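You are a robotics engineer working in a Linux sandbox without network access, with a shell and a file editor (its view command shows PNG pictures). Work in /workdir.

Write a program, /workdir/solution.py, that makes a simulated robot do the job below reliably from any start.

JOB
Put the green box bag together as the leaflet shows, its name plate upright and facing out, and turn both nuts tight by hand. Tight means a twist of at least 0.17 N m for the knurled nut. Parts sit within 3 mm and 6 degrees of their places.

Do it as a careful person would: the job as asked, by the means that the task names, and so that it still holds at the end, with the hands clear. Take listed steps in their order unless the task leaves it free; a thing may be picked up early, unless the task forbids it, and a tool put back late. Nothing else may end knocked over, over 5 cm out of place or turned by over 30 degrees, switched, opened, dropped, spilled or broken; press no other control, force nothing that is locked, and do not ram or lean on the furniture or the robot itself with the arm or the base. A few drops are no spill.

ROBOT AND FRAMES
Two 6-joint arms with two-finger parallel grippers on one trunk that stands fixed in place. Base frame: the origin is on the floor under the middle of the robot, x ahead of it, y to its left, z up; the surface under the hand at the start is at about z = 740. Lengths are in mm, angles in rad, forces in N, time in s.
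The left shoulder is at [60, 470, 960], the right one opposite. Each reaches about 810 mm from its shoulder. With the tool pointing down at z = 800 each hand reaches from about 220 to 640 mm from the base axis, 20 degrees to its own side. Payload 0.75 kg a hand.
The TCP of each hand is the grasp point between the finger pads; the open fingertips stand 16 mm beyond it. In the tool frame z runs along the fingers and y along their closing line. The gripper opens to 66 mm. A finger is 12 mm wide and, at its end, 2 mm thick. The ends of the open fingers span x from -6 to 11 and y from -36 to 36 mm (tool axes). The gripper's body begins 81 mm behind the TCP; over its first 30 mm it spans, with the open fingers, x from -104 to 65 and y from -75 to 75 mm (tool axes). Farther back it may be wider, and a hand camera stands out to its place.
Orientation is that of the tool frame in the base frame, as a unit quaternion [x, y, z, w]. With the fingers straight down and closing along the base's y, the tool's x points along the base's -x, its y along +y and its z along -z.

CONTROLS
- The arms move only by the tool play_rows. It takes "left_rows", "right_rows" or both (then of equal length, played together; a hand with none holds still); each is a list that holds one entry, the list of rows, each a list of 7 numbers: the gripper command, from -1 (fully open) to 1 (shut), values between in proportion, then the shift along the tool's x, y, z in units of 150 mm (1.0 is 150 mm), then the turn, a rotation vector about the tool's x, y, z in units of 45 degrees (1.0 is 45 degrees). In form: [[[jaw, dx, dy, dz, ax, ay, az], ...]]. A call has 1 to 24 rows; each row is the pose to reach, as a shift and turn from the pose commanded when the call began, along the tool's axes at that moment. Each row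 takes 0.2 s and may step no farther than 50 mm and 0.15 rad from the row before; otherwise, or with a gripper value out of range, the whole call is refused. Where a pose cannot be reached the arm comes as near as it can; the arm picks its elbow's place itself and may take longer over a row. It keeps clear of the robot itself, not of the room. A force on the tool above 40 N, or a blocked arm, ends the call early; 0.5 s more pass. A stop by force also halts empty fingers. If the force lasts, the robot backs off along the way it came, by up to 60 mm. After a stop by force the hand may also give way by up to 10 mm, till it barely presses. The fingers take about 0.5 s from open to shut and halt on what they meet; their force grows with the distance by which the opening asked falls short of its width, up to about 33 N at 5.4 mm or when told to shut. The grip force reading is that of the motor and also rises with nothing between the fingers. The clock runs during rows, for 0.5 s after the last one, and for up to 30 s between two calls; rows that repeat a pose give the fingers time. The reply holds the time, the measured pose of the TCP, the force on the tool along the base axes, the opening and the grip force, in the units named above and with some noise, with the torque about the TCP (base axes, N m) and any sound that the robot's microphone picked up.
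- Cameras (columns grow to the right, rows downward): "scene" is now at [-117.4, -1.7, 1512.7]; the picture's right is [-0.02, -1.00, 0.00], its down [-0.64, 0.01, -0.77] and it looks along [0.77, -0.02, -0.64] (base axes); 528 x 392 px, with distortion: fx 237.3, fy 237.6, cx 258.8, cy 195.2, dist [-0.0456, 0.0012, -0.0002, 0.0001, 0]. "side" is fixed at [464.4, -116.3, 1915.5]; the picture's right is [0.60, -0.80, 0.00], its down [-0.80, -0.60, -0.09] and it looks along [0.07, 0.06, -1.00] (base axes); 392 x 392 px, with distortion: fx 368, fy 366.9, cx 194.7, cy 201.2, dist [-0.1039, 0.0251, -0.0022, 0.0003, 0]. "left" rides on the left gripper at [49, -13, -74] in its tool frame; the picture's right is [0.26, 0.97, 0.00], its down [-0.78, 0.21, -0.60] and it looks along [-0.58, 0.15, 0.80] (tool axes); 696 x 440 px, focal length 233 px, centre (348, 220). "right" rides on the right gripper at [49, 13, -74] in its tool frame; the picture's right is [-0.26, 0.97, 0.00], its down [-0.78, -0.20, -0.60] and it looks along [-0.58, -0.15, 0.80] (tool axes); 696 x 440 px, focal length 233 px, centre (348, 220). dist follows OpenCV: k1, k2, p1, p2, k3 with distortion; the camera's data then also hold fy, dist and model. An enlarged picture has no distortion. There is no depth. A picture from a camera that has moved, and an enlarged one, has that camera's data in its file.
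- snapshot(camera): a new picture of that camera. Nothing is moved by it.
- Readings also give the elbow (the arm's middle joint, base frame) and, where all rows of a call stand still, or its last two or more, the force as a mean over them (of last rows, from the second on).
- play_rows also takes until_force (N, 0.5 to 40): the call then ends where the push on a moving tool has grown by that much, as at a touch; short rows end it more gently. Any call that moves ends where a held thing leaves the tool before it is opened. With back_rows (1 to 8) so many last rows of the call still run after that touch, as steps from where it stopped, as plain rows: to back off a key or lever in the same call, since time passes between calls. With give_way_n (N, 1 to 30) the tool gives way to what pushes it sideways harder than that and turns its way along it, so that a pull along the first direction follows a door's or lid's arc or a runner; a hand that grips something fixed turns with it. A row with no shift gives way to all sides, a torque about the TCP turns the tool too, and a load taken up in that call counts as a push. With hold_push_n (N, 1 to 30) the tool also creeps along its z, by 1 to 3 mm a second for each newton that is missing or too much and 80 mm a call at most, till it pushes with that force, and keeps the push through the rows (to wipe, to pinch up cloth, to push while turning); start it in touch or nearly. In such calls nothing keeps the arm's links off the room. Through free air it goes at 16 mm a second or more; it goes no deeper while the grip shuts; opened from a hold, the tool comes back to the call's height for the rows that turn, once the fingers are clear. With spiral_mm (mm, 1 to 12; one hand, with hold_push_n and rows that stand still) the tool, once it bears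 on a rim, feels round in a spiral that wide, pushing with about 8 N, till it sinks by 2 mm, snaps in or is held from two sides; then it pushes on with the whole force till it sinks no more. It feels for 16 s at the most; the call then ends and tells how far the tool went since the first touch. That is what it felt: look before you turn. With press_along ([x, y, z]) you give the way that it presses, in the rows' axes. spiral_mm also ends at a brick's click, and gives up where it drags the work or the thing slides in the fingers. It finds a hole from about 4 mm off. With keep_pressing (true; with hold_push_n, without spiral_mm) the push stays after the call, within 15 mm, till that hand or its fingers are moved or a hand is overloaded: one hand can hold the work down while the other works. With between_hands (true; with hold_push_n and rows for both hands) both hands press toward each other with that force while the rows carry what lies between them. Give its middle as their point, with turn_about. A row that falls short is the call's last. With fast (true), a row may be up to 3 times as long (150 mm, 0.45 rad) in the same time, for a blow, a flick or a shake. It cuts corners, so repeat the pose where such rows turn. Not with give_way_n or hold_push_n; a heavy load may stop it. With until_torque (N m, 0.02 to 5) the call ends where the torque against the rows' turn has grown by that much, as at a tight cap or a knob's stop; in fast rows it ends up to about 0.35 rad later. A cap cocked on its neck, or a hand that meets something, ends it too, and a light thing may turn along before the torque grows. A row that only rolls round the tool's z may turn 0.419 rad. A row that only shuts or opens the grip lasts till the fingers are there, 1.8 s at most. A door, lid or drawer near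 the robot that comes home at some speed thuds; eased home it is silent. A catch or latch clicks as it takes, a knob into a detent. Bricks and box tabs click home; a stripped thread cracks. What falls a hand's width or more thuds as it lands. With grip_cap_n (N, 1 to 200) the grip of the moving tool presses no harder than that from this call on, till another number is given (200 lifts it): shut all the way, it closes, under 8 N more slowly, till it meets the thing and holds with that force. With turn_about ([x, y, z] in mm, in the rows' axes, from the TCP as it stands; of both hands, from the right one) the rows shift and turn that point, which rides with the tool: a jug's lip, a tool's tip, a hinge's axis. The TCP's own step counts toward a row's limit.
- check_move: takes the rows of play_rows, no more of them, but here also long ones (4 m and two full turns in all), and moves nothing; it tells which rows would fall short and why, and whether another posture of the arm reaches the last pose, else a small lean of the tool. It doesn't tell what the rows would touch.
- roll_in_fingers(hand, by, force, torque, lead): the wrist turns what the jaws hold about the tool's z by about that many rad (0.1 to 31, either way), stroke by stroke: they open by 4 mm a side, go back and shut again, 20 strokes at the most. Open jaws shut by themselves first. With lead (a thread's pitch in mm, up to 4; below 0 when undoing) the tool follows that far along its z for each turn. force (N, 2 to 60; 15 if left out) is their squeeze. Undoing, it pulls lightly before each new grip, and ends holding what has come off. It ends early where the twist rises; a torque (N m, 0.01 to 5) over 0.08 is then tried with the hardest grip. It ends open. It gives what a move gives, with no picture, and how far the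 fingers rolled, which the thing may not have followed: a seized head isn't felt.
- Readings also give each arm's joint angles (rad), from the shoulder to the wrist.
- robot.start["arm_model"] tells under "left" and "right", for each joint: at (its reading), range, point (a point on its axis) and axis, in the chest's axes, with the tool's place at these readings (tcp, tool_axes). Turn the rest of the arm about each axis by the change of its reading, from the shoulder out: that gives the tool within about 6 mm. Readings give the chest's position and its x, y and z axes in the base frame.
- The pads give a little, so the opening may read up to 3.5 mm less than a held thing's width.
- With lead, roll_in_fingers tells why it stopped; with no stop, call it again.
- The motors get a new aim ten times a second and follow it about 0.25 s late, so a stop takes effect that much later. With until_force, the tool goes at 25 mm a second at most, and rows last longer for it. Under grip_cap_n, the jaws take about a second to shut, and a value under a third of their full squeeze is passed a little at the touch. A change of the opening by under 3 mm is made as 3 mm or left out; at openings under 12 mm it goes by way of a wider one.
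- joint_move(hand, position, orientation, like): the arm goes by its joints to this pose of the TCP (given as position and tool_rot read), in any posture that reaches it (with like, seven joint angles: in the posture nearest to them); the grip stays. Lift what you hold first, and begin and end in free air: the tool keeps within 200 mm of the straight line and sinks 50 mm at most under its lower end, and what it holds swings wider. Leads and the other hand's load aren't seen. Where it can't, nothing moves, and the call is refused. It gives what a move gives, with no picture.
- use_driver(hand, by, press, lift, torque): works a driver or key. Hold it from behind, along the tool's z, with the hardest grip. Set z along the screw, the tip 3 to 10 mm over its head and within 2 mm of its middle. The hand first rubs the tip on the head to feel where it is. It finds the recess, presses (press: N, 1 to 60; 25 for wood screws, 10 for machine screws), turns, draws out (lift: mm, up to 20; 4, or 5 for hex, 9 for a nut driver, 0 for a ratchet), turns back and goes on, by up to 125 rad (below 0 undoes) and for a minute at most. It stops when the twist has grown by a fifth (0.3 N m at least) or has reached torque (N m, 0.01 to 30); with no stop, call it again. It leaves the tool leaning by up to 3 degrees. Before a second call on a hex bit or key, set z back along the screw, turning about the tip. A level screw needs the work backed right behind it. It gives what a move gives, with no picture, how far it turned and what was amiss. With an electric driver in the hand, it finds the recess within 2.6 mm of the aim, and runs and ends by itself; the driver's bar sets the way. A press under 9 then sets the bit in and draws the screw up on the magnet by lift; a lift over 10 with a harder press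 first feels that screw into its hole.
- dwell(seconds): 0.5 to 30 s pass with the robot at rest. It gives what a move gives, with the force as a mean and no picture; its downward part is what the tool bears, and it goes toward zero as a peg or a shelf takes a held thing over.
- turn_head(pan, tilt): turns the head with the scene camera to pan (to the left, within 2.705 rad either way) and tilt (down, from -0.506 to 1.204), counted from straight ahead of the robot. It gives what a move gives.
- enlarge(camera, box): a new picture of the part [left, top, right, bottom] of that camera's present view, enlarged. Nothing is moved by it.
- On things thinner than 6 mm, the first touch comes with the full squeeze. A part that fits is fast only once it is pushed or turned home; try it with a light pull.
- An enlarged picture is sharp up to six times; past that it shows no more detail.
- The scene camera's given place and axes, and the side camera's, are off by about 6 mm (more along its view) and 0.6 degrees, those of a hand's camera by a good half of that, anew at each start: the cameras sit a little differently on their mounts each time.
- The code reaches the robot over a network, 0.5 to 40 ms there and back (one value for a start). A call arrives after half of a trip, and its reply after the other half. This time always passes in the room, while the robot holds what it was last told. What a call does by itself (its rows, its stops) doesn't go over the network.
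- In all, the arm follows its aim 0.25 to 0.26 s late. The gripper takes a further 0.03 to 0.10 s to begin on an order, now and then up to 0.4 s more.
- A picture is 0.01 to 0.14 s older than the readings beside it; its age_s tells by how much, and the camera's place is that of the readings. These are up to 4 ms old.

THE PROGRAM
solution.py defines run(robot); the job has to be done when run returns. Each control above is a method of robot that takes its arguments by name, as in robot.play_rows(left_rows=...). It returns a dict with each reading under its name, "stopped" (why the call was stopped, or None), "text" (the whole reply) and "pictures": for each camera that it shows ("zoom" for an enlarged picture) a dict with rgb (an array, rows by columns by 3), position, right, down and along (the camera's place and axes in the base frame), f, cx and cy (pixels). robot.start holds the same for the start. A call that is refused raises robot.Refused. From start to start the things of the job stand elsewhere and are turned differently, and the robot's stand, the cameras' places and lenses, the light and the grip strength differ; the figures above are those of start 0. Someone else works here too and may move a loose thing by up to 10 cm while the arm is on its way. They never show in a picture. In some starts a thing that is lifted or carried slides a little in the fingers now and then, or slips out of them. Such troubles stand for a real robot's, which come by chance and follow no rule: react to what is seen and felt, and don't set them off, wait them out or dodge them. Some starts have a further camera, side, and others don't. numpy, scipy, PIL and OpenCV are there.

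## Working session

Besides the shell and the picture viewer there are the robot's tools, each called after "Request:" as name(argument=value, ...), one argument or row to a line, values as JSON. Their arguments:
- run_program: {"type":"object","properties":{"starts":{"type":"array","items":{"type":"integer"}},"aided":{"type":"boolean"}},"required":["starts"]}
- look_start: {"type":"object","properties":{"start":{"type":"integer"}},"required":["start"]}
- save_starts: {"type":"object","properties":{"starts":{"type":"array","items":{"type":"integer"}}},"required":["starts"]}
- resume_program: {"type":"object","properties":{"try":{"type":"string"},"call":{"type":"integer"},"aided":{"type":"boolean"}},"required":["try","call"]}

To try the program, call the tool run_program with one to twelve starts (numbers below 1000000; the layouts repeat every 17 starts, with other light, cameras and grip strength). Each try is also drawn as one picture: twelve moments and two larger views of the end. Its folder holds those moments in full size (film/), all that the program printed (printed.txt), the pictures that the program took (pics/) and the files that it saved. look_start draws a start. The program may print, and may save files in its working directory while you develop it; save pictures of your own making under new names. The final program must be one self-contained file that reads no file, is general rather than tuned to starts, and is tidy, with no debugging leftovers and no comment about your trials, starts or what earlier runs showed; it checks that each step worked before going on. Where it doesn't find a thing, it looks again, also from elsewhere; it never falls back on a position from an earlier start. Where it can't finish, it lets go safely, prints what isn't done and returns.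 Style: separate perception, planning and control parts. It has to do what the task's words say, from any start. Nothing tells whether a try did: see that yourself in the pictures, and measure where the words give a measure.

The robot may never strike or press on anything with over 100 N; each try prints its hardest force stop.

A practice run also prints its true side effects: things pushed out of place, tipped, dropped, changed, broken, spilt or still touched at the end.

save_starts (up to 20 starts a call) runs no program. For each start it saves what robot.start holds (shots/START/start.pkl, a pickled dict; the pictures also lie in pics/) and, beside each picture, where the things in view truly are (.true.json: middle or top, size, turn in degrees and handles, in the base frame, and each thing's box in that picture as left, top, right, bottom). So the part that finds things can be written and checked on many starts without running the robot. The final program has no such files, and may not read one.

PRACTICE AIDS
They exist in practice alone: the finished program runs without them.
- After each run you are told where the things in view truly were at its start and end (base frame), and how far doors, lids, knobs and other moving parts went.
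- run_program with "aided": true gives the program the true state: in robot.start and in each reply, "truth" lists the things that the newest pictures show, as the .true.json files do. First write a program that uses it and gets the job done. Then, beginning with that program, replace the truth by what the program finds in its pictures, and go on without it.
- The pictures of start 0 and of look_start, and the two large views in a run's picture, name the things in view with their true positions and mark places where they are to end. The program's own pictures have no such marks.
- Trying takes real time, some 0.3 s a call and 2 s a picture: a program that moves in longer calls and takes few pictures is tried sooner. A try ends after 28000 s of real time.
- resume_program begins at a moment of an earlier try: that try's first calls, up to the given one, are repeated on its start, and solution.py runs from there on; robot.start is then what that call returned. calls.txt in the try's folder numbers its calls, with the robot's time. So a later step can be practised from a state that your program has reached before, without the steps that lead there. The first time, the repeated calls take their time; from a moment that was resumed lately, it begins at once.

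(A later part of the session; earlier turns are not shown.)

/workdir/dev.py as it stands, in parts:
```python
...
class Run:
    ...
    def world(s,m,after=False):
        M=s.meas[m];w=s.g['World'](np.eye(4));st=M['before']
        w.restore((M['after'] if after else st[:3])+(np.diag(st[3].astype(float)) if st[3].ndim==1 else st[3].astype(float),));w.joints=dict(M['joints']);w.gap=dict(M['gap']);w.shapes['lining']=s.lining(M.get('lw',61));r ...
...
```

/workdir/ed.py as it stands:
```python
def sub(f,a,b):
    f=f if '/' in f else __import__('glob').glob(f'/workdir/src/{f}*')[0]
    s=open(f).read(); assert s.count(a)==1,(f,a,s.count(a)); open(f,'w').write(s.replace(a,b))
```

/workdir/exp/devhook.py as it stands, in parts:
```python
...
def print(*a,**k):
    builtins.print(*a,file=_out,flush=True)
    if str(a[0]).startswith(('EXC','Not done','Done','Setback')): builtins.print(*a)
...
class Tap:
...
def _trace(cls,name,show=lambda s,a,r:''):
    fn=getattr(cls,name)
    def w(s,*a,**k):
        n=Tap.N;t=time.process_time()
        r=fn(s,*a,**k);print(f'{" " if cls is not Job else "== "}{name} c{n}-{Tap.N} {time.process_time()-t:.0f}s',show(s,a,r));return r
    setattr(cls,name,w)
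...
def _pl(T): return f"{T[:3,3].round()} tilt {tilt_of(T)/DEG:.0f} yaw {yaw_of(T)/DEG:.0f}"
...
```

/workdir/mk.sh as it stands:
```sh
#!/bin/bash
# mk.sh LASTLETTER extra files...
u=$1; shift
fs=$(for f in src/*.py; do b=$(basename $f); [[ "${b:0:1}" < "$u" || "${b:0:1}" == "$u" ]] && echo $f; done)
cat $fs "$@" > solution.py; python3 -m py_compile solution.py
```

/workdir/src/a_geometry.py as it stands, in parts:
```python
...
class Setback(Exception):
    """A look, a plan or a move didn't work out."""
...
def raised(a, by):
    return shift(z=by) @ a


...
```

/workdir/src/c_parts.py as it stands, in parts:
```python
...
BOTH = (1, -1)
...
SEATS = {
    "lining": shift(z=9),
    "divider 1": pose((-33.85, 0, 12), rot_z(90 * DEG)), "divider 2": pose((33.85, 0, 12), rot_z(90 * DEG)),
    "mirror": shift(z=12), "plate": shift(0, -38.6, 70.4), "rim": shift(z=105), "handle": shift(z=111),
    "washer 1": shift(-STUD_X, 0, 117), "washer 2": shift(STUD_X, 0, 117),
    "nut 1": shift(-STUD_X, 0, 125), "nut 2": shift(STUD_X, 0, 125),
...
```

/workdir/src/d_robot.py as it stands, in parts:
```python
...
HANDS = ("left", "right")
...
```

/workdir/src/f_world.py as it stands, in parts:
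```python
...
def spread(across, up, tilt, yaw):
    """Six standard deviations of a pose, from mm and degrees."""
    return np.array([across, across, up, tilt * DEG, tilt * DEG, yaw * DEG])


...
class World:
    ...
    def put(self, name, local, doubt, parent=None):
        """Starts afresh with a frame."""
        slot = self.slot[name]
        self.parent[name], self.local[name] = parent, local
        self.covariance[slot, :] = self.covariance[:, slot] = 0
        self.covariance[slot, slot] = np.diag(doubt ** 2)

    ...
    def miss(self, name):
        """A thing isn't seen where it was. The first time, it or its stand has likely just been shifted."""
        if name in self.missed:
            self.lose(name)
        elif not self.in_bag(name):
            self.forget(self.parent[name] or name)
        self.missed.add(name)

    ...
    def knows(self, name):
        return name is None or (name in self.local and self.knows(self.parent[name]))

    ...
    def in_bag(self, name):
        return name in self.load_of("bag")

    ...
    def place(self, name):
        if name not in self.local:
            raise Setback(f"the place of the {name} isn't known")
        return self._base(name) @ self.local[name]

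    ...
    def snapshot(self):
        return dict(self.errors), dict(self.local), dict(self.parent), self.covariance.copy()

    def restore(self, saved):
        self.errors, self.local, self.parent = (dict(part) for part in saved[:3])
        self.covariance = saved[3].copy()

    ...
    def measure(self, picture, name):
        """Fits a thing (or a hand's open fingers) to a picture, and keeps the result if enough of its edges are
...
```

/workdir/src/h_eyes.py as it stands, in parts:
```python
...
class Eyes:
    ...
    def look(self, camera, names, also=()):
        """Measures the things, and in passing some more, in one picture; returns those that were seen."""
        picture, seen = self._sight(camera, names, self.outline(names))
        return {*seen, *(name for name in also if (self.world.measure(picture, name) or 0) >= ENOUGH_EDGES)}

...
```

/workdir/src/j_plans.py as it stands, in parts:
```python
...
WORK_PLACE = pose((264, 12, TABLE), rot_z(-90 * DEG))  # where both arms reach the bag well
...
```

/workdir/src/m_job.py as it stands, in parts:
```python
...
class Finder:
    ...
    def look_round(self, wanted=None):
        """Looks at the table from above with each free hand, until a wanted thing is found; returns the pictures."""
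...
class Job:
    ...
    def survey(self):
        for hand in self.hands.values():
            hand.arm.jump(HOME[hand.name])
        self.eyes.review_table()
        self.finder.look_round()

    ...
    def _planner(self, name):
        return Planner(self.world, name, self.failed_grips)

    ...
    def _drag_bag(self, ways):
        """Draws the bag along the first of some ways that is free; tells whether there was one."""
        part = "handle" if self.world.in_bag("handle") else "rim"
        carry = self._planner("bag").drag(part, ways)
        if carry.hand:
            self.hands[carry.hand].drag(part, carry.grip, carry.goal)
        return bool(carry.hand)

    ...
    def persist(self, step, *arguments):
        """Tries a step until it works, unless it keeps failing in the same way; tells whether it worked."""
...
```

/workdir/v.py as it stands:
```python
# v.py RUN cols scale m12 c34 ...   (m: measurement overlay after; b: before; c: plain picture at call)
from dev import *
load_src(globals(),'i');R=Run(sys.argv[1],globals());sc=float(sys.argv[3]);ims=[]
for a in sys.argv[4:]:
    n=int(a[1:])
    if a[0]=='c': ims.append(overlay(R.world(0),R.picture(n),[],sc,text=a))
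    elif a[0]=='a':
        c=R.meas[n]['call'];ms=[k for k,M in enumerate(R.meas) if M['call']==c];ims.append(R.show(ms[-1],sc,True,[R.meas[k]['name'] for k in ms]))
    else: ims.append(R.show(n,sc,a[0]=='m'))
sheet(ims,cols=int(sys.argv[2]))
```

```bash
cd /workdir; grep '^   m' runs/067_start705/log.txt | head -110 | cut -c1-100
```

```text
   m0 c9 scene f1123 bag 0.98 0.8 -1.4 -0.3 -0.3 0.1 -1.2
   m1 c10 scene f1087 holder 0.50 0.0 0.0 0.0 0.0 0.0 0.0
   m2 c10 scene f1087 holder 0.49 0.0 0.0 0.0 0.0 0.0 0.0
   m3 c10 scene f1087 holder 0.47 0.0 0.0 0.0 0.0 0.0 0.0
   m4 c11 scene f1142 holder 0.50 0.0 0.0 0.0 0.0 0.0 0.0
   m5 c11 scene f1142 holder 0.50 0.0 0.0 0.0 0.0 0.0 0.0
   m6 c11 scene f1142 holder 0.47 0.0 0.0 0.0 0.0 0.0 0.0
   m7 c12 scene f1179 holder 0.49 0.0 0.0 0.0 0.0 0.0 0.0
   m8 c12 scene f1179 holder 0.49 0.0 0.0 0.0 0.0 0.0 0.0
   m9 c12 scene f1179 holder 0.47 0.0 0.0 0.0 0.0 0.0 0.0
   m10 c13 scene f1347 rest 0.60 1.7 -1.0 1.9 0.3 0.3 0.2
   m11 c13 scene f1347 rest 0.60 1.7 -1.0 1.9 0.3 0.3 0.2
   m12 c13 scene f1347 rest 0.60 1.8 -0.9 1.9 0.3 0.3 0.2
   m13 c14 scene f1376 washer 1 0.90 -0.3 0.9 -0.0 -0.0 0.0 0.0
   m14 c15 scene f1336 washer 2 0.94 -0.8 0.2 0.0 -0.0 0.0 -0.0
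   m15 c16 scene f1360 nut 1 1.00 -0.1 0.3 0.2 0.0 -0.0 0.0
   m16 c17 scene f1386 nut 2 1.00 -1.5 0.3 0.0 0.0 -0.0 0.0
   m17 c19 left f233 left 0.91 1.8 -5.2 2.0 0.2 0.1 0.0
   m18 c19 left f233 bag 0.97 7.4 16.8 -9.2 0.1 -0.3 1.0
   m19 c19 left f233 divider 1 0.60 -1.0 -0.5 4.3 -0.3 -0.6 -0.6
   m20 c19 left f233 divider 2 0.80 -0.4 -0.5 3.2 -0.3 -0.1 -0.1
   m21 c19 left f233 rim 0.29 0.0 0.0 0.0 0.0 0.0 0.0
   m22 c19 left f233 washer 2 0.88 -0.9 1.0 -5.3 0.8 0.0 -0.2
   m23 c20 left f503 holder 0.44 0.0 0.0 0.0 0.0 0.0 0.0
   m24 c20 left f503 holder 0.45 0.0 0.0 0.0 0.0 0.0 0.0
   m25 c20 left f503 holder 0.49 0.0 0.0 0.0 0.0 0.0 0.0
   m26 c21 left f493 holder 0.40 0.0 0.0 0.0 0.0 0.0 0.0
   m27 c21 left f493 holder 0.40 0.0 0.0 0.0 0.0 0.0 0.0
   m28 c21 left f493 holder 0.47 0.0 0.0 0.0 0.0 0.0 0.0
   m29 c22 left f674 holder 0.37 0.0 0.0 0.0 0.0 0.0 0.0
   m30 c22 left f674 holder 0.40 0.0 0.0 0.0 0.0 0.0 0.0
   m31 c22 left f674 holder 0.32 0.0 0.0 0.0 0.0 0.0 0.0
   m32 c24 left f233 left 0.91 0.0 0.0 0.0 0.1 0.0 0.1
   m33 c24 left f233 rim 0.75 1.4 -5.1 6.9 -0.2 -0.3 -0.3
   m34 c25 left f572 holder 1.00 2.6 0.2 -5.6 -0.6 -0.7 -1.5
   m35 c27 left f233 left 0.97 0.0 -0.0 -0.0 0.0 0.1 -0.0
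   m36 c27 left f233 rim 0.96 -3.0 -0.5 -0.8 -0.2 0.5 -0.2
   m37 c32 right f233 right 0.97 -1.7 -1.5 3.5 0.0 0.1 -0.1
   m38 c32 right f233 bag 0.73 16.0 -14.3 -32.1 -2.6 -2.4 0.7
   m39 c32 right f233 divider 1 0.21 0.0 0.0 0.0 0.0 0.0 0.0
   m40 c32 right f233 divider 2 0.05 0.0 0.0 0.0 0.0 0.0 0.0
   m41 c32 right f233 mirror 0.00 0.0 0.0 0.0 0.0 0.0 0.0
   m42 c32 right f233 rim 0.31 0.0 0.0 0.0 0.0 0.0 0.0
   m43 c32 right f233 washer 1 0.92 5.7 3.5 14.0 2.3 -1.6 1.2
   m44 c34 right f233 right 0.94 0.0 -0.0 0.1 0.0 0.0 -0.0
   m45 c34 right f233 washer 1 0.88 -2.9 10.5 10.0 0.8 0.4 -0.1
   m46 c34 right f233 washer 2 0.19 0.0 0.0 0.0 0.0 0.0 0.0
   m47 c36 right f233 right 0.95 0.0 -0.0 -0.0 -0.0 0.1 -0.0
   m48 c36 right f233 rim 0.89 3.4 0.7 -1.8 -0.9 -1.4 2.3
   m49 c36 right f233 washer 1 0.90 1.0 -1.4 1.3 -0.5 -0.1 0.1
   m50 c36 right f233 washer 2 0.98 1.0 -2.4 3.9 -0.9 0.9 0.6
   m51 c42 scene f1376 bag 0.96 -0.2 0.0 -0.0 -0.0 0.1 0.3
   m52 c43 scene f1380 bag 0.98 -0.1 -0.1 0.2 -0.0 0.0 0.1
   m53 c43 scene f1380 handle 0.14 0.0 0.0 0.0 0.0 0.0 0.0
   m54 c43 scene f1380 handle 0.20 0.0 0.0 0.0 0.0 0.0 0.0
   m55 c98 left f311 rim 0.21 0.0 0.0 0.0 0.0 0.0 0.0
   m56 c106 scene f1376 bag 0.96 -0.0 -0.0 -0.0 -0.0 0.0 0.1
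   m57 c107 scene f1209 holder 0.38 0.0 0.0 0.0 0.0 0.0 0.0
   m58 c107 scene f1209 holder 0.50 0.0 0.0 0.0 0.0 0.0 0.0
   m59 c107 scene f1209 holder 0.46 0.0 0.0 0.0 0.0 0.0 0.0
   m60 c108 scene f1154 holder 0.40 0.0 0.0 0.0 0.0 0.0 0.0
   m61 c108 scene f1154 holder 0.50 0.0 0.0 0.0 0.0 0.0 0.0
   m62 c108 scene f1154 holder 0.53 0.0 0.0 0.0 0.0 0.0 0.0
   m63 c109 scene f1247 holder 0.40 0.0 0.0 0.0 0.0 0.0 0.0
   m64 c109 scene f1247 holder 0.39 0.0 0.0 0.0 0.0 0.0 0.0
   m65 c109 scene f1247 holder 0.47 0.0 0.0 0.0 0.0 0.0 0.0
   m66 c113 left f313 rim 0.21 0.0 0.0 0.0 0.0 0.0 0.0
   m67 c121 scene f1376 bag 0.21 0.0 0.0 0.0 0.0 0.0 0.0
   m68 c121 scene f1376 bag 0.21 0.0 0.0 0.0 0.0 0.0 0.0
   m69 c121 scene f1376 bag 0.21 0.0 0.0 0.0 0.0 0.0 0.0
   m70 c122 scene f1329 bag 0.02 0.0 0.0 0.0 0.0 0.0 0.0
   m71 c122 scene f1329 bag 0.02 0.0 0.0 0.0 0.0 0.0 0.0
   m72 c122 scene f1329 bag 0.16 0.0 0.0 0.0 0.0 0.0 0.0
   m73 c123 scene f1333 bag 0.07 0.0 0.0 0.0 0.0 0.0 0.0
   m74 c123 scene f1333 bag 0.08 0.0 0.0 0.0 0.0 0.0 0.0
   m75 c123 scene f1333 bag 0.23 0.0 0.0 0.0 0.0 0.0 0.0
   m76 c124 scene f1224 bag 0.01 0.0 0.0 0.0 0.0 0.0 0.0
   m77 c124 scene f1224 bag 0.01 0.0 0.0 0.0 0.0 0.0 0.0
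   m78 c124 scene f1224 bag 0.18 0.0 0.0 0.0 0.0 0.0 0.0
   m79 c125 scene f1191 holder 0.39 0.0 0.0 0.0 0.0 0.0 0.0
   m80 c125 scene f1191 holder 0.40 0.0 0.0 0.0 0.0 0.0 0.0
   m81 c125 scene f1191 holder 0.47 0.0 0.0 0.0 0.0 0.0 0.0
   m82 c126 scene f1232 holder 0.39 0.0 0.0 0.0 0.0 0.0 0.0
   m83 c126 scene f1232 holder 0.51 0.0 0.0 0.0 0.0 0.0 0.0
   m84 c126 scene f1232 holder 0.47 0.0 0.0 0.0 0.0 0.0 0.0
   m85 c127 scene f1254 holder 0.40 0.0 0.0 0.0 0.0 0.0 0.0
   m86 c127 scene f1254 holder 0.39 0.0 0.0 0.0 0.0 0.0 0.0
   m87 c127 scene f1254 holder 0.47 0.0 0.0 0.0 0.0 0.0 0.0
   m88 c129 left f233 left 0.96 0.0 -0.0 -0.0 -0.0 0.1 -0.0
   m89 c129 left f233 handle 0.59 0.6 -1.8 -3.1 0.8 -0.0 -0.0
   m90 c129 left f233 washer 2 0.64 -0.6 -0.4 1.2 -0.2 -0.0 -0.1
   m91 c130 left f480 bag 0.03 0.0 0.0 0.0 0.0 0.0 0.0
   m92 c130 left f480 bag 0.02 0.0 0.0 0.0 0.0 0.0 0.0
   m93 c130 left f480 bag 0.21 0.0 0.0 0.0 0.0 0.0 0.0
   m94 c131 left f514 bag 0.03 0.0 0.0 0.0 0.0 0.0 0.0
   m95 c131 left f514 bag 0.03 0.0 0.0 0.0 0.0 0.0 0.0
   m96 c131 left f514 bag 0.02 0.0 0.0 0.0 0.0 0.0 0.0
   m97 c132 left f589 bag 0.01 0.0 0.0 0.0 0.0 0.0 0.0
   m98 c132 left f589 bag 0.01 0.0 0.0 0.0 0.0 0.0 0.0
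   m99 c132 left f589 bag 0.01 0.0 0.0 0.0 0.0 0.0 0.0
   m100 c133 left f492 holder 0.46 0.0 0.0 0.0 0.0 0.0 0.0
   m101 c133 left f492 holder 0.45 0.0 0.0 0.0 0.0 0.0 0.0
   m102 c133 left f492 holder 0.60 2.7 -28.5 -0.8 -0.1 -0.1 0.2
   m103 c134 left f488 holder 0.40 0.0 0.0 0.0 0.0 0.0 0.0
   m104 c134 left f488 holder 0.41 0.0 0.0 0.0 0.0 0.0 0.0
   m105 c134 left f488 holder 0.55 -1.8 27.0 -2.3 0.0 0.3 0.5
   m106 c135 left f677 holder 0.34 0.0 0.0 0.0 0.0 0.0 0.0
   m107 c135 left f677 holder 0.50 0.0 0.0 0.0 0.0 0.0 0.0
   m108 c135 left f677 holder 0.48 0.0 0.0 0.0 0.0 0.0 0.0
   m109 c137 left f233 left 0.95 0.0 0.0 0.0 0.0 0.0 0.0
```

```bash
cd /workdir; python3 v.py 067_start705 3 1.0 m38 m55 m56 m66 m67 m91; ls -la pics/m.png; grep -n "def sheet" -A8 dev.py
```

```text
-rw-r--r-- 1 agent agent 1561784 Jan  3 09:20 pics/m.png
25:def sheet(ims,out='/workdir/pics/m.png',cols=2):
26-    w=max(i.shape[1] for i in ims);h=max(i.shape[0] for i in ims)
27-    M=np.zeros((h*((len(ims)+cols-1)//cols),w*cols,3),np.uint8)
28-    for k,i in enumerate(ims): M[k//cols*h:k//cols*h+i.shape[0],k%cols*w:k%cols*w+i.shape[1]]=i
29-    Image.fromarray(M).save(out)
30-def layout(s):
31-    T={}
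32-    for f in glob.glob(f'/workdir/shots/{s%17}/pics/*.true.json'):
33-        for t in json.load(open(f))['things']: T[(t['name'],tuple(t['centre']))]=t
```

View /workdir/pics/m.png

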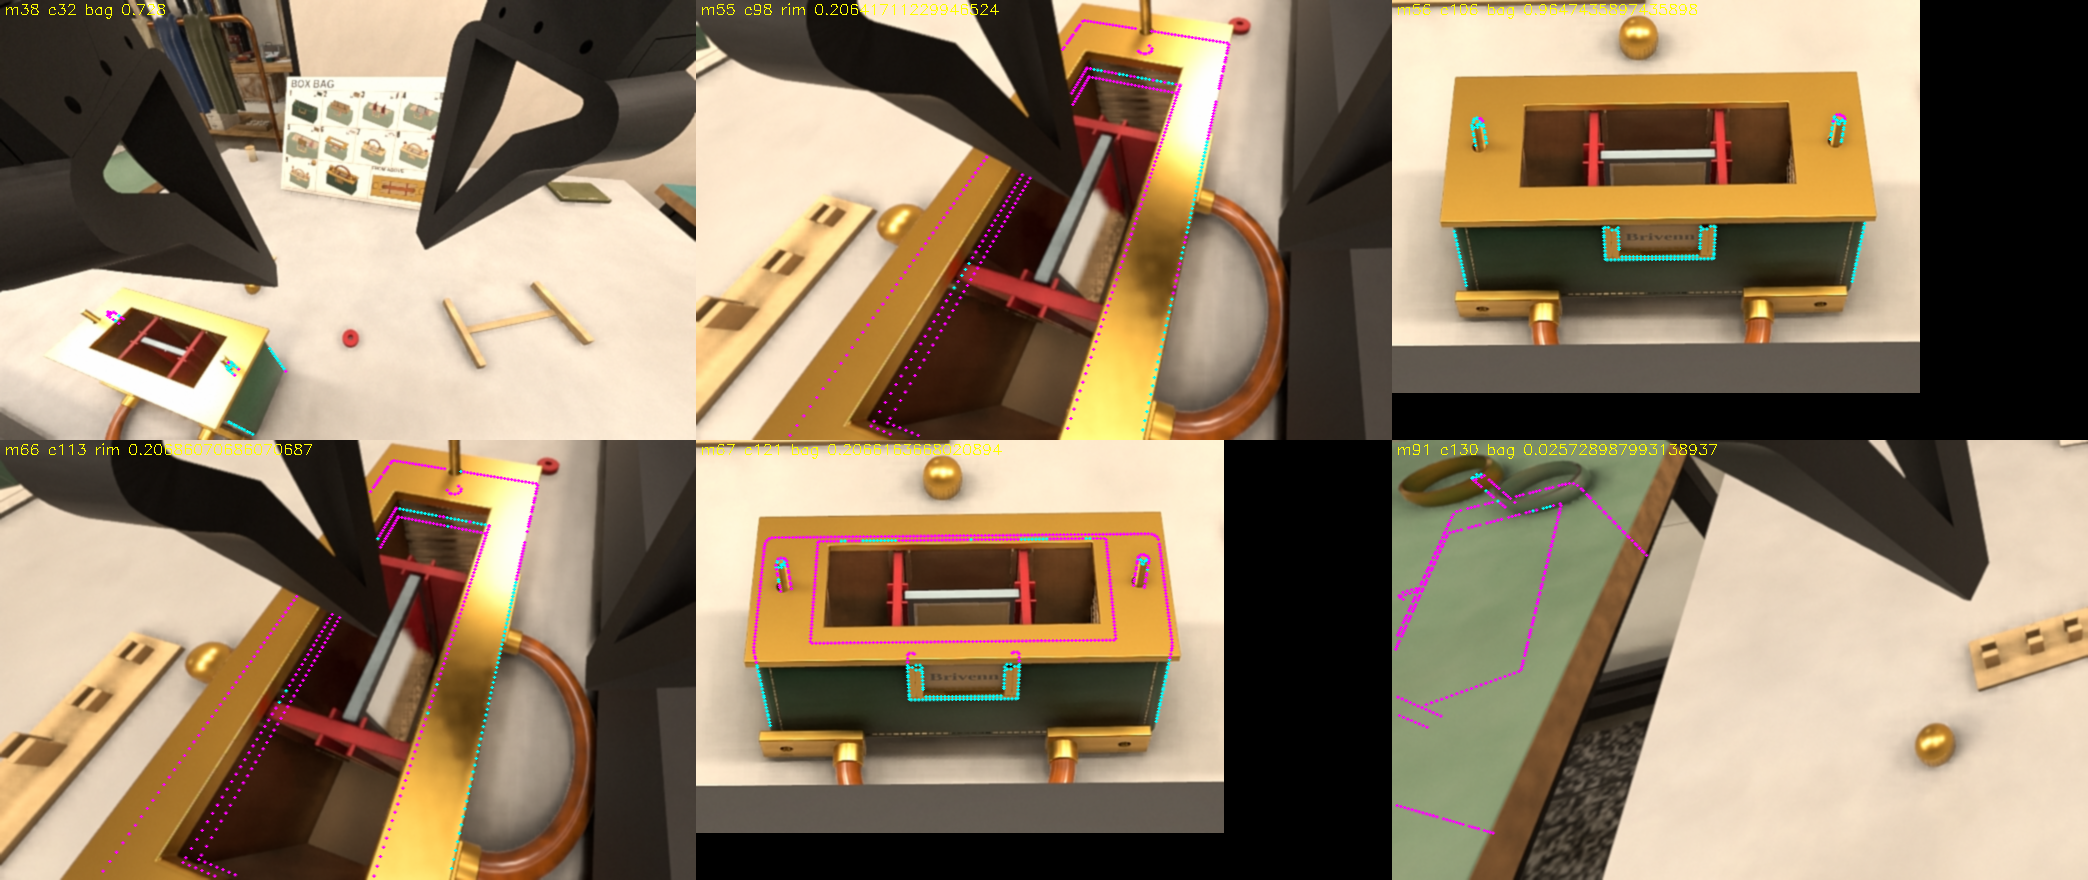

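```bash
cd /workdir; cat ed.py; cat exp/devhook.py; grep -n "def _beside" -B2 -A60 src/j_plans.py
```

```text
def sub(f,a,b):
    f=f if '/' in f else __import__('glob').glob(f'/workdir/src/{f}*')[0]
    s=open(f).read(); assert s.count(a)==1,(f,a,s.count(a)); open(f,'w').write(s.replace(a,b))


import pickle,time,sys,os,traceback
np.set_printoptions(precision=2,suppress=True,linewidth=160)
import builtins
_out=open('log.txt','w')
def print(*a,**k):
    builtins.print(*a,file=_out,flush=True)
    if str(a[0]).startswith(('EXC','Not done','Done','Setback')): builtins.print(*a)
LOG=[];MEAS=[];T0=time.time()
class Tap:
    def __init__(s,r): s._r=r;s.start=r.start;s.Refused=r.Refused;LOG.append(('start',{},r.start))
    def __getattr__(s,name):
        def f(**k):
            r=getattr(s._r,name)(**k);Tap.N+=1;LOG.append((name,k,r))
            if r.get('stopped'): print('  STOP',Tap.N,name,r['stopped'])
            t=r.get('text','')
            for l in t.split('\n'):
                if 'sound' in l.lower() or 'hear' in l.lower() or 'thud' in l or 'click' in l: print('  SOUND',Tap.N,l[:200])
            return r
        return f
Tap.N=0
_measure=World.measure
def measure_(self,picture,name):
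    before=self.snapshot();j=dict(self.joints);g=dict(self.gap);a=self.relative(picture.camera,name)
    share=_measure(self,picture,name);b=self.relative(picture.camera,name)
    d=step_between(np.eye(4),inverse(a)@b)*[1,1,1,57.3,57.3,57.3]
    if share is not None:
        MEAS.append(dict(call=Tap.N,name=name,share=share,before=before[:3]+(np.diag(before[3]).astype(np.float32),),after=self.snapshot()[:3],joints=j,gap=g,lw=(self.shapes['lining'].low,self.shapes['lining'].high)))
        print(f'   m{len(MEAS)-1} c{Tap.N} {picture.camera[:-7]} f{picture.f:.0f} {name} {share:.2f}',' '.join(f'{x:.1f}' for x in d))
    return share
World.measure=measure_
def _trace(cls,name,show=lambda s,a,r:''):
    fn=getattr(cls,name)
    def w(s,*a,**k):
        n=Tap.N;t=time.process_time()
        r=fn(s,*a,**k);print(f'{" " if cls is not Job else "== "}{name} c{n}-{Tap.N} {time.process_time()-t:.0f}s',show(s,a,r));return r
    setattr(cls,name,w)
_trace(Arm,'settle',lambda s,a,r:f"{r} miss {np.array(s.miss(*a[:3]))} sag {(s.sag*1000).round()}")
_trace(Hand,'take',lambda s,a,r:f"{a[0]} {s.name} lean {a[1].lean/DEG:.0f} gap {s.arm.gap} off {step_between(inverse(a[1].tool),s.world.relative(s.name,a[0]))*[1,1,1,57.3,57.3,57.3]}")
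for _n in ('set_down','press_on','steady_bag'): _trace(Hand,_n,lambda s,a,r:f"{s.name} F {s.link.last[s.name+'_ft_force']}")
_trace(Insertion,'_engage',lambda s,a,r:f"{r} height {s.height():.1f}")
_trace(Insertion,'_sinks_to',lambda s,a,r:f"{r} {np.array(s.arm.miss(a[0],s.hand.underside(),-UP))} Fz {s.hand.link.last[s.hand.name+'_ft_force'][2]}")
_trace(ThreadStart,'_takes',lambda s,a,r:f"{r} height {s.height():.1f}")
_trace(NutTurning,'_take_anew',lambda s,a,r:f"nut {s.world.local[s.nut][2,3]-125:.1f} in hand {s.world.relative(s.hand.name,s.nut)[:3,3]} gap {s.arm.gap} bag {s.world.place('bag')[:2,3]} {yaw_of(s.world.place('bag'))/DEG:.1f}")
_trace(NutTurning,'_turn_firmly',lambda s,a,r:f"in hand {s.world.relative(s.hand.name,s.nut)[:3,3]} gap {s.arm.gap} "+' '.join(f"{x*100:.0f}" for x in r))
_trace(Arm,'press',lambda s,a,r:f"{r} {s.link.last[s.hand+'_ft_force']} q-c {((s.world.joints[s.hand]-s.command)*1000).round()}")
_trace(Finder,'height_in_bag',lambda s,a,r:f"{a[0]} {r if r is None else round(r,1)}")
_score=Overview.score;SC=[]
def score_(s,b): r=_score(s,b);SC.append(r);return r
Overview.score=score_
_gone=Eyes._gone
def gone_(s,p,n):
    r=_gone(s,p,n)
    if SC and not isinstance(SC[-1],str): SC[-1]=f"{n[:2]}{SC[-1]*100:.0f}"
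    return r
Eyes._gone=gone_
def _sc(s,a,r):
    t=' '.join(map(str,SC));SC.clear();return t+f" unknown {[n for n in THINGS if not s.world.knows(n)]}"
_trace(Eyes,'review_table',_sc)
for _n in ('survey','bring_bag','fit','tighten'): _trace(Job,_n,lambda s,a,r:f"{a} t={time.time()-T0:.0f} clock {s.link.last.get('clock')} "+(str(step_between(SEATS[a[0]],s.world.relative('bag',a[0]))*[1,1,1,57.3,57.3,57.3]) if a else ''))
def _pl(T): return f"{T[:3,3].round()} tilt {tilt_of(T)/DEG:.0f} yaw {yaw_of(T)/DEG:.0f}"
def _cy(c): return f"{c.hand} lean {c.grip.lean/DEG:.0f} pinch {c.grip.pinch.frame[:3,3]} w{c.grip.width} cost {c.cost:.1f} goal {_pl(c.goal)}" if c.hand else 'NONE'
_trace(Eyes,'likely_spots',lambda s,a,r:f"{a[0]} near {s.world.last_place[a[0]][:3,3].round()} {r.round().tolist()}")
FG=[];_fg=Eyes._fit_guess
def fg_(s,n,p):
    global print
    pr=print;print=lambda *a,**k:None;k=len(MEAS);r=_fg(s,n,p);print=pr;del MEAS[k:];FG.append((sum(r),r[0],s.world.place(n)));return r
Eyes._fit_guess=fg_
def _id(s,a,r):
    t=' | '.join(f"m{m:.2f} e{e:.2f} t{tilt_of(T)/DEG:.0f}" for m,e,T in sorted(FG,key=lambda o:-o[0])[:3]);FG.clear()
    w=s.world;IDS.append(dict(call=Tap.N,name=a[0],ok=r,snap=w.snapshot(),last=w.last_place[a[0]],pics=[(p.call,p.readings) for p in a[1]]))
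    return f"{a[0]} {r} {_pl(w.place(a[0])) if r else ''} unread {s.unread} {t}"
IDS=[];_trace(Eyes,'identify',_id)
_picture=Eyes.picture
def picture_(s,*a,**k): p=_picture(s,*a,**k);p.call=Tap.N;return p
Eyes.picture=picture_
_trace(Planner,'relay',lambda s,a,r:f"{s.name} picks {len(a[0])} {_cy(r)}")
_trace(Planner,'push',lambda s,a,r:f"{s.name} {r[0]} {r[2]} "+(f'slant {slant(r[1])/DEG:.0f} at {r[1][:3,3]}' if r[0] else ''))
_trace(Arm,'move_by',lambda s,a,r:f"{a[0]} {s.tool[:3,3]} F {s.link.last[s.hand+'_ft_force']}")
_trace(Planner,'anywhere',lambda s,a,r:f"{s.name} {_cy(r)}")
_trace(Job,'_seating',lambda s,a,r:f"{_cy(r)[:60]} slip {a[0].slip()[0]:.1f} {a[0].slip()[1]/DEG:.1f}")
for _n,_f in list(READERS.items()):
    def _w(p,w,n,f=_f):
        r=f(p,w,n)
        if r[0] is not None: print('  READ',n,p.camera,'c',getattr(p,'call',0),[k for k,F in enumerate(kind_of(n).flips) if np.allclose(F,r[0])],r[1])
        return r
    READERS[_n]=_w
PLAY=[];_play=Arm._play
def play_(s,commands,**k):
    q0=s.world.joints[s.hand];c0=s.command
    try: _play(s,commands,**k)
    finally: PLAY.append(dict(call=Tap.N,hand=s.hand,q0=q0,c0=c0,commands=np.array(commands),q=s.world.joints[s.hand],side=s.side.copy(),sag=s.sag.copy(),by=sys._getframe(1).f_code.co_name,load=s.world.riding_on(s.hand)))
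Arm._play=play_
STATES=[];RESUME=None
_persist=Job.persist
_locate=Job.locate
def locate_(job,name):
    _locate(job,name)
    if getattr(job,'tag',None): keep(job,job.tag)
Job.locate=locate_
def persist_(job,step,*a):
    job.tag=('' if step==job.fit else 'tighten ')+a[0] if a else None
    if a: keep(job,job.tag)
    return _persist(job,step,*a)
def keep(job,tag):
    w=job.world
    if not any(x.part for x in job.hands.values()): STATES.append(dict(call=Tap.N,tag=tag,snap=w.snapshot(),joints=dict(w.joints),gap=dict(w.gap),
        sets=(set(w.missed),set(w.upset),set(job.eyes.unread),dict(w.last_place)),arms={h:(x.arm.command,x.arm.opening,x.arm.sag,x.arm.side) for h,x in job.hands.items()},
        whole={c:{k:v for k,v in p.__dict__.items() if k!='smooth'} for c,p in job.eyes.whole.items()}))
Job.persist=persist_
def resumed(robot):
    S=RESUME;Tap.N=S['call'];LOG.extend([('none',{},{})]*S['call'])
    job=Job.__new__(Job);w=job.world=World(np.eye(4));w.restore(S['snap']);w.joints=dict(S['joints']);w.gap=dict(S['gap'])
    job.link=Link(robot,w);e=job.eyes=Eyes.__new__(Eyes);e.link,e.world,e.whole=job.link,w,{}
    for c,d in S['whole'].items(): e.whole[c]=Picture.__new__(Picture);e.whole[c].__dict__.update(d)
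    job.hands={h:Hand(job.link,w,e,h) for h in HANDS}
    for h,x in job.hands.items(): x.arm.command,x.arm.opening,x.arm.sag,x.arm.side=S['arms'][h]
    names=list(SEATS);job.failed_grips=[];job.insertions=0;job.finder=Finder(w,e,job.hands)
    w.missed,w.upset,e.unread,w.last_place=S.get('sets',(set(),set(),{'plate'},w.last_place))
    steps=[(job.fit,n,n) for n in names]+[(job.tighten,n,'tighten '+n) for n in NUTS];tags=[x[2] for x in steps]
    for f,n,_ in steps[tags.index(S['tag']):tags.index(S['until'])+1]:
        if not job.persist(f,n): print('Not done:',n);break
_run=run
def run(robot):
    try: (resumed if RESUME else _run)(Tap(robot))
    except Exception as e: print("EXC",repr(e),[f"{f.name}:{f.lineno}" for f in traceback.extract_tb(e.__traceback__) if f.name!="w"])
    finally:
        for _,_,r in LOG:
            for p in (r.get('pictures') or {}).values(): p.pop('rgb',None)
        pickle.dump(dict(log=LOG,meas=MEAS,play=PLAY,states=STATES,ids=IDS),open('dev.pkl','wb'))
330-    # --- the bag, once the rim is on and it has no wall left to lift it by ----------------------------------
331-
332:    def _beside(self, points, way):
333-        """How far points are from the bag's sides when it has gone a way."""
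334-        points = apply(inverse(pose(way) @ self.world.place("bag")), points)
335-        return (np.abs(points[:, :2]) - KINDS["rim"].shape.high[:2]).max(1)
336-
337-    def ways_from(self, name):
338-        """Ways that take the bag away from a part, the best first. They run about lengthwise, or it would tip."""
339-        points = apply(self.world.place(name), kind_of(name).shape.hull)
340-        ways = [self.world.place("bag")[:3, :3] @ (along, slope * abs(along), 0)
341-                for along in np.outer(BOTH, range(140, 270, 40)).flat for slope in (0.03, 0.17, 0.33)]
342-        return sorted(ways, key=lambda way: 0.1 * norm(way) - np.minimum(self._beside(points, way), 120).mean())
343-
344-    def drag(self, part, ways):
345-        """How the bag can be drawn, by a part on its studs, along the first of some ways that is free."""
346-        things, place, shares = self.around["left"].things, self.world.place(part), np.linspace(0, 1, 7)[1:]
347-        least = np.minimum(self._beside(things, np.zeros(3)) - 1, 10)
348-        picks = [pick for pick in Planner(self.world, part).picks(place) if pick.grip.pinch.steady]
349-        for way in (way for way in ways if all((self._beside(things, share * way) > least).all() for share in shares)):
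350-            for pick in picks:
351-                tools = (pose(share * way) @ place @ pick.grip.tool for share in shares[::-1])
352-                if all(self._cost(pick.hand, tool, pick.grip, pick.grip.opening, 50) < np.inf for tool in tools):
353-                    return Carry(pick.cost, pick.hand, pick.grip, way)
354-        return Carry()
355-
356-
357-def viewing_pose(world, point, radius, height, sights):
358-    """The best hand and tool pose for a look at what lies within a radius of a point, with the fingers at a height
359-    over it. sights: the directions from which it has been seen already."""
360-    spots, bodies = circle(*point, 0.6 * radius, 12), world.bodies(world.things()) + [(BASE_PLATE, np.eye(4))]
361-    best = Carry()
362-    for hand in (hand for hand in HANDS if not world.riding_on(hand)):
363-        around = Surroundings(world, hand)
364-        for yaw, lean, more in box(np.arange(12) * 30 * DEG, np.r_[-15:46:15] * DEG, (0, 50, 100)):
365-            tool = pose(point, pointing_down(yaw, lean)) @ shift(15, 0, -height / np.cos(lean) - more)
366-            cost = around.cost(tool, WIDEST, 20.0) + abs(lean) + more / 40
367-            if cost < best.cost:
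368-                eye = (tool @ world.local[hand + " camera"])[:3, 3]
369-                cost += 10 * np.mean(cast(bodies, eye, spots - eye)[0] < 0.97)
370-                cost += sum(10 * max(unit(eye - point) @ sight - 0.65, 0) for sight in sights)
371-                best = min(best, Carry(cost, hand, goal=tool))
372-    return best.hand, best.goal
373-
374-
375-def showing_pose(world, hand, name, tool):
376-    """A tool pose, swung round the closing line if the hand would else hide its part from the scene camera."""
377-    around, shape, eye = Surroundings(world, hand), kind_of(name).shape, world.place("scene camera")[:3, 3]
378-    spots, best = apply(world.relative(hand, name), shape.cloud[::len(shape.cloud) // 60 + 1]), Carry(goal=tool)
379-    for swing in (0, 20 * DEG, -20 * DEG):
380-        swung = raised(tool, abs(swing) * shape.high[0]) @ pose(PAD, rot_y(swing)) @ pose(-PAD)
381-        arm = arm_bodies(hand, world.joints_for(hand, swung), swung)
382-        hidden = np.mean(cast(arm, eye, apply(swung, spots) - eye)[0] < 0.97)
383-        if not swing or around.cost(swung, world.gap[hand]) < np.inf:
384-            best = min(best, Carry(hidden + 0.7 * abs(swing), hand, goal=swung))
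385-    return best.goal
386-
387-
388-def pressing_pose(world, hand, name, spot, way=np.zeros(3)):
389-    """The best pose that has a hand's shut fingertips at a spot on or beside a part, free to go a way from there."""
390-    whole, others, best = Surroundings(world, hand), Surroundings(world, hand, [name]), Carry()
391-    stops = [(whole, 0, 45), (whole, 0, 4), (others, 0.5, 4), (others, 1, 4), (others, 1, 45)]
392-    bearing = np.arctan2(*(spot - SHOULDER[hand])[1::-1])
```

```bash
cd /workdir; cat src/k_control.py
```

```text
# =============================================================================
# Control: the arms
# =============================================================================

class Link:
    """Calls the robot, and hands each reply's readings to the world."""

    def __init__(self, robot, world):
        self.robot, self.world, self.last = robot, world, robot.start
        self._read(robot.start)

    def _read(self, reply):
        self.last = reply
        for hand in HANDS:
            q = np.delete(reply[hand + "_joint angles"], 2)
            slope = jacobian(hand, q)[:3]
            miss = reply[hand + "_position"] - forward(hand, q)[:3, 3]
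            q = q + slope.T @ np.linalg.solve(slope @ slope.T + 150 ** 2 * np.eye(3), miss)
            self.world.read(hand, q, reply[hand + "_finger_gap"])

    def call(self, control, **arguments):
        try:
            reply = getattr(self.robot, control)(**arguments)
        except self.robot.Refused as refusal:
            raise Setback(f"{control} was refused: {refusal}") from refusal
        if "left_joint angles" in reply:
            self._read(reply)
        return reply


class Arm:
    """The joints stop short of their command by their friction. That is made up for, and a pose is met best when
    every joint comes in from the same side each time."""

    FRICTION = np.array([2.3, 14, 4.5, 2.7, 2, 3.4]) / 1000
    RUN_UP = np.array([16, 20, 12, 22, 14, 22]) / 1000
    EASE_IN = (0.3, 0.55, 0.75, 0.88, 0.96, 1.0)
    FIRM_TOUCH = 15.0

    def __init__(self, link, world, hand):
        self.link, self.world, self.hand = link, world, hand
        self.command, self.opening = world.joints[hand], WIDEST
        self.sag, self.side = np.array([0, 18, 7, 0, 2, 0]) / 1000, np.ones(6)

    @property
    def tool(self):
        return self.world.place(self.hand)

    @property
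    def gap(self):
        return self.world.gap[self.hand]

    @property
    def push(self):
        """The force with which the tool bears down."""
        return self.link.last[self.hand + "_ft_force"][2]

    @property
    def twist(self):
        """The torque with which the wrist, pointing down, turns clockwise."""
        return self.link.last[self.hand + "_moment"][2]

    def _rows(self, commands):
        start = inverse(forward(self.hand, self.command))
        steps = [step_between(np.eye(4), start @ forward(self.hand, q)) for q in commands]
        jaw = 1 - 2 * self.opening / WIDEST
        return {self.hand + "_rows": [[[jaw, *(s[:3] / 150).tolist(), *(s[3:] / (45 * DEG)).tolist()] for s in steps]]}

    def _play(self, commands, **options):
        for first in range(0, len(commands), 24):
            part = commands[first:first + 24]
            reply = self.link.call("play_rows", **self._rows(part), **options)
            self.command = part[-1]
            if reply["stopped"] or np.abs(self.world.joints[self.hand] - self.command).max() > 0.15:
                self.command = self.world.joints[self.hand]
                reason = reply["stopped"] or "it doesn't follow"
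                if "passed its limit" in reason:
                    raise Bump(f"the {self.hand} arm has met something")
                raise Setback(f"the {self.hand} arm was stopped: {reason}")

    def _aim(self):
        """The joint angles that the present command is meant to give."""
        return self.command + self.sag - self.FRICTION * self.side

    def _commands(self, joints):
        """Commands that bring the joints to these angles one after another, in spite of sag and friction."""
        commands, before = [], self._aim()
        for q in joints:
            turning = (q - before) * self.side < -0.002
            self.side = np.where(turning, -self.side, self.side)
            before = np.where((q - before) * self.side > 0, q, before)
            commands.append(q - self.sag + self.FRICTION * self.side)
        return commands

    def _learn(self, rate):
        self.sag = self.sag + rate * (self.world.joints[self.hand] - self._aim())

    def _paced(self, path, pace):
        """Rows along a path of joint angles, starting and ending gently."""
        fine = np.vstack([np.linspace(a, b, int(np.abs(b - a).max() / 0.04) + 2) for a, b in zip(path, path[1:])])
        tools = [forward(self.hand, q) for q in fine]
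        steps = np.array([step_between(a, b) for a, b in zip(tools, tools[1:])])
        time = np.r_[0, np.cumsum(np.maximum(norm(steps[:, :3]), 290 * norm(steps[:, 3:])) / pace + 1e-9)]
        count = int(np.ceil(time[-1])) + 2
        rates = np.minimum(np.minimum(np.arange(1, count + 1), np.arange(count, 0, -1)), 3)
        rates = rates if 3 * time[-1] <= 1.05 * rates.sum() else np.insert(rates, count // 2, 3)
        at = np.cumsum(rates) / rates.sum() * time[-1]
        return list(np.array([np.interp(at, time, joint) for joint in fine.T]).T)

    def follow(self, path, pace=30.0, free=True, **options):
        self._play(self._commands(self._paced(path, pace)), **options)
        if free:
            self._learn(0.6)

    def line(self, *goals, pace=8.0, **options):
        """Goes straight to one pose after another."""
        start = self.world.tool_at(self.hand, self._aim())
        tools = [start]
        for a, b in zip((start, *goals), goals):
            step = step_between(a, b)
            count = int(max(norm(step[:3]), 200 * norm(step[3:])) / 15) + 1
            tools += [nudged(a, step * (k + 1) / count) for k in range(count)]
        self.follow([self.world.joints_for(self.hand, tool) for tool in tools], pace, free=False, **options)

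    def _relax(self):
        """Stops pushing on what the tool has met, but stays in touch."""
        self._play([self.command + self.world.joints[self.hand] - self._aim()] * 2)

    def sink(self, goal):
        """Goes straight to a pose, and makes up for it where the joints stop a little short without a touch."""
        along = unit(step_between(self.tool, goal)[:3])
        self.line(goal, pace=5)
        for _ in range(2):
            if 1.2 < step_between(self.tool, goal)[:3] @ along < 6 and self.push < 4.5:
                self._learn(0.8)
                self.line(goal, pace=5)
        if self.push > self.FIRM_TOUCH:
            self._relax()

    def lower(self, goal):
        """Goes straight down to a pose, or until what the hand holds bears on something. The joints' friction can
        feel like a touch, so only a second one is believed."""
        for _ in range(2):
            try:
                return self.line(goal, pace=3, until_force=self.FIRM_TOUCH)
            except Setback:
                self._relax()

    def move_by(self, way, pace):
        self.line(pose(way) @ self.world.tool_at(self.hand, self._aim()), pace=pace)

    def rise(self, by, pace=8.0):
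        self.move_by(by * UP, pace)

    def press(self, force, level):
        """Sinks in small steps until the tool is down at a level and pushes with a force; tells whether it does."""
        for _ in range(25):
            if self.push > force * (1 if self.tool[2, 3] < level + 2.5 else 2.5):
                return True
            self.rise(-1.5, 1.5)
        return False

    def rolled_to(self, angle):
        """The roll that brings the wrist to an angle from the middle of its range."""
        return angle + SIDE[self.hand] * self.command[5]

    def roll(self, angle, sink=0.0, step=0.14, **options):
        """Turns the tool about its own axis, sinking a little on the way; tells whether it got all the way round."""
        change = np.linalg.solve(jacobian(self.hand, self._aim()), [0, 0, -sink, 0, 0, 0])
        change[5] -= SIDE[self.hand] * angle
        count = int(abs(angle) / step) + 1
        commands = self.command + np.outer(np.arange(1, count + 1) / count, change)
        slack = (self.world.joints[self.hand] - self.command) * [1, 1, 1, 1, 1, 0]
        try:
            for part in np.array_split(commands, int(abs(angle) / 2.9) + 1):
                self._play(part, **options)
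        except Setback:
            self._play([self.command - slack])
            return False
        return True

    def unwind(self):
        """Takes the twist off the wrist."""
        self._play([np.r_[self.command[:5], self.world.joints[self.hand][5]]] * 2)

    def travel(self, goal):
        self.follow(Surroundings(self.world, self.hand).route(goal, max(self.gap, self.opening)))

    def get_clear(self):
        path = Surroundings(self.world, self.hand).way_out(self.gap)
        if len(path) > 1:
            self.follow(path, 10.0)

    def jump(self, q):
        """Goes by its joints through free air; this also tells the robot the command outright."""
        tool = forward(self.hand, q)
        self.link.call("joint_move", hand=self.hand, position=tool[:3, 3].tolist(),
                       orientation=Rotation.from_matrix(tool[:3, :3]).as_quat().tolist(),
                       like=np.insert(q, 2, 0).tolist())
        self.command = q

    def miss(self, goal, points, along):
        """How far points that ride on the tool are from where they should be: across a direction, and along it."""
        off = apply(self.tool, points) - apply(goal, points)
        return norm(off - np.outer(off @ along, along)).max(), np.abs(off @ along).max()

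    def settle(self, goal, points, along, tolerance, tries=10):
        """Comes in along a direction, again and again, until the points (tool frame) are where the goal has them."""
        q = self.world.joints_for(self.hand, goal)
        back = self.world.joints_for(self.hand, pose(-12 * along) @ goal)
        side = np.where(q - back < -0.003, -1.0, 1.0)
        run_up = back - side * self.RUN_UP
        for k in range(tries):
            self._play(self._commands(self._paced([self._aim(), back], 20) + [run_up]
                                      + [run_up + (q - run_up) * share for share in self.EASE_IN]))
            across, short = self.miss(goal, points, along)
            self._learn(0.85 if across > 2 or short > 3 else 0.4)
            if max(across / tolerance, short / 1.2) < 1 + 0.1 * k:
                return True
        return False

    def pause(self):
        self._play([self.command] * 3)

    def let_fingers_settle(self):
        for _ in range(5):
            before = self.gap
            self.pause()
            if abs(self.gap - before) < 0.5:
                return

    def open_to(self, opening):
        self.opening = min(opening, WIDEST)
        self.pause()

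    def shut(self, force):
        self.opening = 0.0
        self._play([self.command] * 5, grip_cap_n=force)
```

```bash
cd /workdir; cat > e15.py <<'EOF'
from ed import sub
sub('l','''        if not self.eyes.look(self.name, [part]):
            self.world.miss(part)
            raise Setback(f"the {self.name} hand doesn't see the {part}")
        step''','''        if not self.eyes.look(self.name, [part]):
            if not self.world.in_bag(part):
                self.world.miss(part)
            raise Setback(f"the {self.name} hand doesn't see the {part}")
        step''')
EOF
python3 e15.py
cat > exp/gaplab.py <<'EOF'

_trace(Hand,'drag',lambda s,a,r:f"{s.name} {a[0]} {a[2].round()} bag {_pl(s.world.place('bag'))}")
ATTEMPTS=4
def _look_about(self, hand):
    picture = self.picture(hand)
    self.world.measure(picture, hand)
    for name in ('washer 1','washer 2','nut 1','nut 2','rim'):
        if self.world.knows(name):
            saved=self.world.snapshot()
            if (self.world.measure(picture, name) or 0)<0.8: self.world.restore(saved)
    return picture
def _run(robot):
    robot.start=dict(robot.start,pictures={c:robot.snapshot(camera=c)['pictures'][c] for c in HANDS})
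    job=Job(robot);w=job.world;names=list(SEATS)
    for n in names[:6]: w.put(n,SEATS[n],spread(.7,.7,.7,.5),'bag')
    job.eyes.unread.clear();w.upset.add('handle');w.local.pop('handle',None);w.parent['handle']=None;w.last_place['handle']=raised(WORK_PLACE,140)
    keep_=Eyes.look_about;Eyes.look_about=_look_about
    job.survey()
    Eyes.look_about=keep_
    job.eyes.look('scene',['rim','bag']);job.finder.look_round()
    print('BAG',_pl(w.place('bag')))
    for n in names[6:8]:
        if not job.persist(job.fit,n): print('Not done:',n);return
    P=job._planner('bag');print('DRAG2',job._drag_bag([np.array([40,s*180.,0]) for s in BOTH]+[np.array([5,s*140.,0]) for s in BOTH]))
    print('Done' if job.persist(job.fit,names[8]) else 'Not done')
EOF
grep -n "STOCK" src/c_parts.py | head -3; grep -n "^STOCK" -A6 src/c_parts.py; ./mk.sh m exp/devhook.py exp/gaplab.py
```

```text
225:STOCK = {"holder": {name: shift(x, 0, 6) for name, x in HOLDER_SLOTS.items()}, "rest": {"rim": shift(z=14)}}
235:THINGS = ("bag", *STOCK, *SEATS, "leaflet")
225:STOCK = {"holder": {name: shift(x, 0, 6) for name, x in HOLDER_SLOTS.items()}, "rest": {"rim": shift(z=14)}}
226-
227-# Where each part sits in the bag, in the leaflet's order.
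228-SEATS = {
229-    "lining": shift(z=9),
230-    "divider 1": pose((-33.85, 0, 12), rot_z(90 * DEG)), "divider 2": pose((33.85, 0, 12), rot_z(90 * DEG)),
231-    "mirror": shift(z=12), "plate": shift(0, -38.6, 70.4), "rim": shift(z=105), "handle": shift(z=111),
```

Request:
resume_program(
  try="062_start705",
  call=571,
)

```text
start 705: the program ran to its end; ended at 2195 s after 547 calls; force stops 3, the hardest at 40 N; side effects: none; picture: runs/068_start705/film.png
truly, at the start (base frame, mm): bag lining middle [666.0, 189.0, 788.0], turned 89.0 degrees; divider middle [475.0, 242.0, 791.0], turned -90.0 degrees; divider middle [475.0, 174.0, 791.0], turned -90.0 degrees; mirror panel middle [475.0, 102.0, 790.0], turned -90.0 degrees; name plate middle [475.0, 34.0, 762.0], turned -90.0 degrees; bag rim middle [468.0, -419.0, 757.0], turned -64.0 degrees; bag handle middle [610.0, -420.0, 776.0], turned 89.0 degrees; leather washer middle [379.0, -188.0, 744.0], turned -98.0 degrees; leather washer middle [231.0, -283.0, 744.0], turned -81.0 degrees; knurled nut middle [421.0, 9.0, 751.0], turned 5.0 degrees; knurled nut middle [353.0, 19.0, 751.0], turned -105.0 degrees; box bag middle [466.0, -150.0, 807.0], turned -90.0 degrees; panel holder middle [475.0, 140.0, 752.0], turned -90.0 degrees; rim rest middle [468.0, -419.0, 747.0], turned -64.0 degrees
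truly, at the end (base frame, mm): bag lining middle [278.0, 16.0, 797.0], turned 91.0 degrees; divider middle [277.0, 50.0, 798.0], turned 1.0 degrees; divider middle [279.0, -19.0, 798.0], turned 1.0 degrees; mirror panel middle [278.0, 15.0, 797.0], turned -88.0 degrees; name plate middle [240.0, 14.0, 826.0], turned -89.0 degrees; bag rim middle [278.0, 15.0, 848.0], turned -89.0 degrees; bag handle middle [412.0, 189.0, 752.0], turned -173.0 degrees; leather washer middle [379.0, -188.0, 744.0], turned -98.0 degrees; leather washer middle [231.0, -283.0, 744.0], turned -81.0 degrees; knurled nut middle [420.0, 10.0, 751.0], turned 4.0 degrees; knurled nut middle [419.0, 309.0, 751.0], turned -135.0 degrees; panel holder middle [487.0, 161.0, 752.0], turned -92.0 degrees; box bag middle [275.0, 15.0, 807.0], turned -89.0 degrees
Setback: no hand gets at the handle
Setback: the left arm was stopped: stopped in row 8 (left hand): the held thing left the tool; the commanded pose is now the measured one
Setback: the left arm has met something
Setback: the left hand gets no proper hold of the handle
Not done: handle
```

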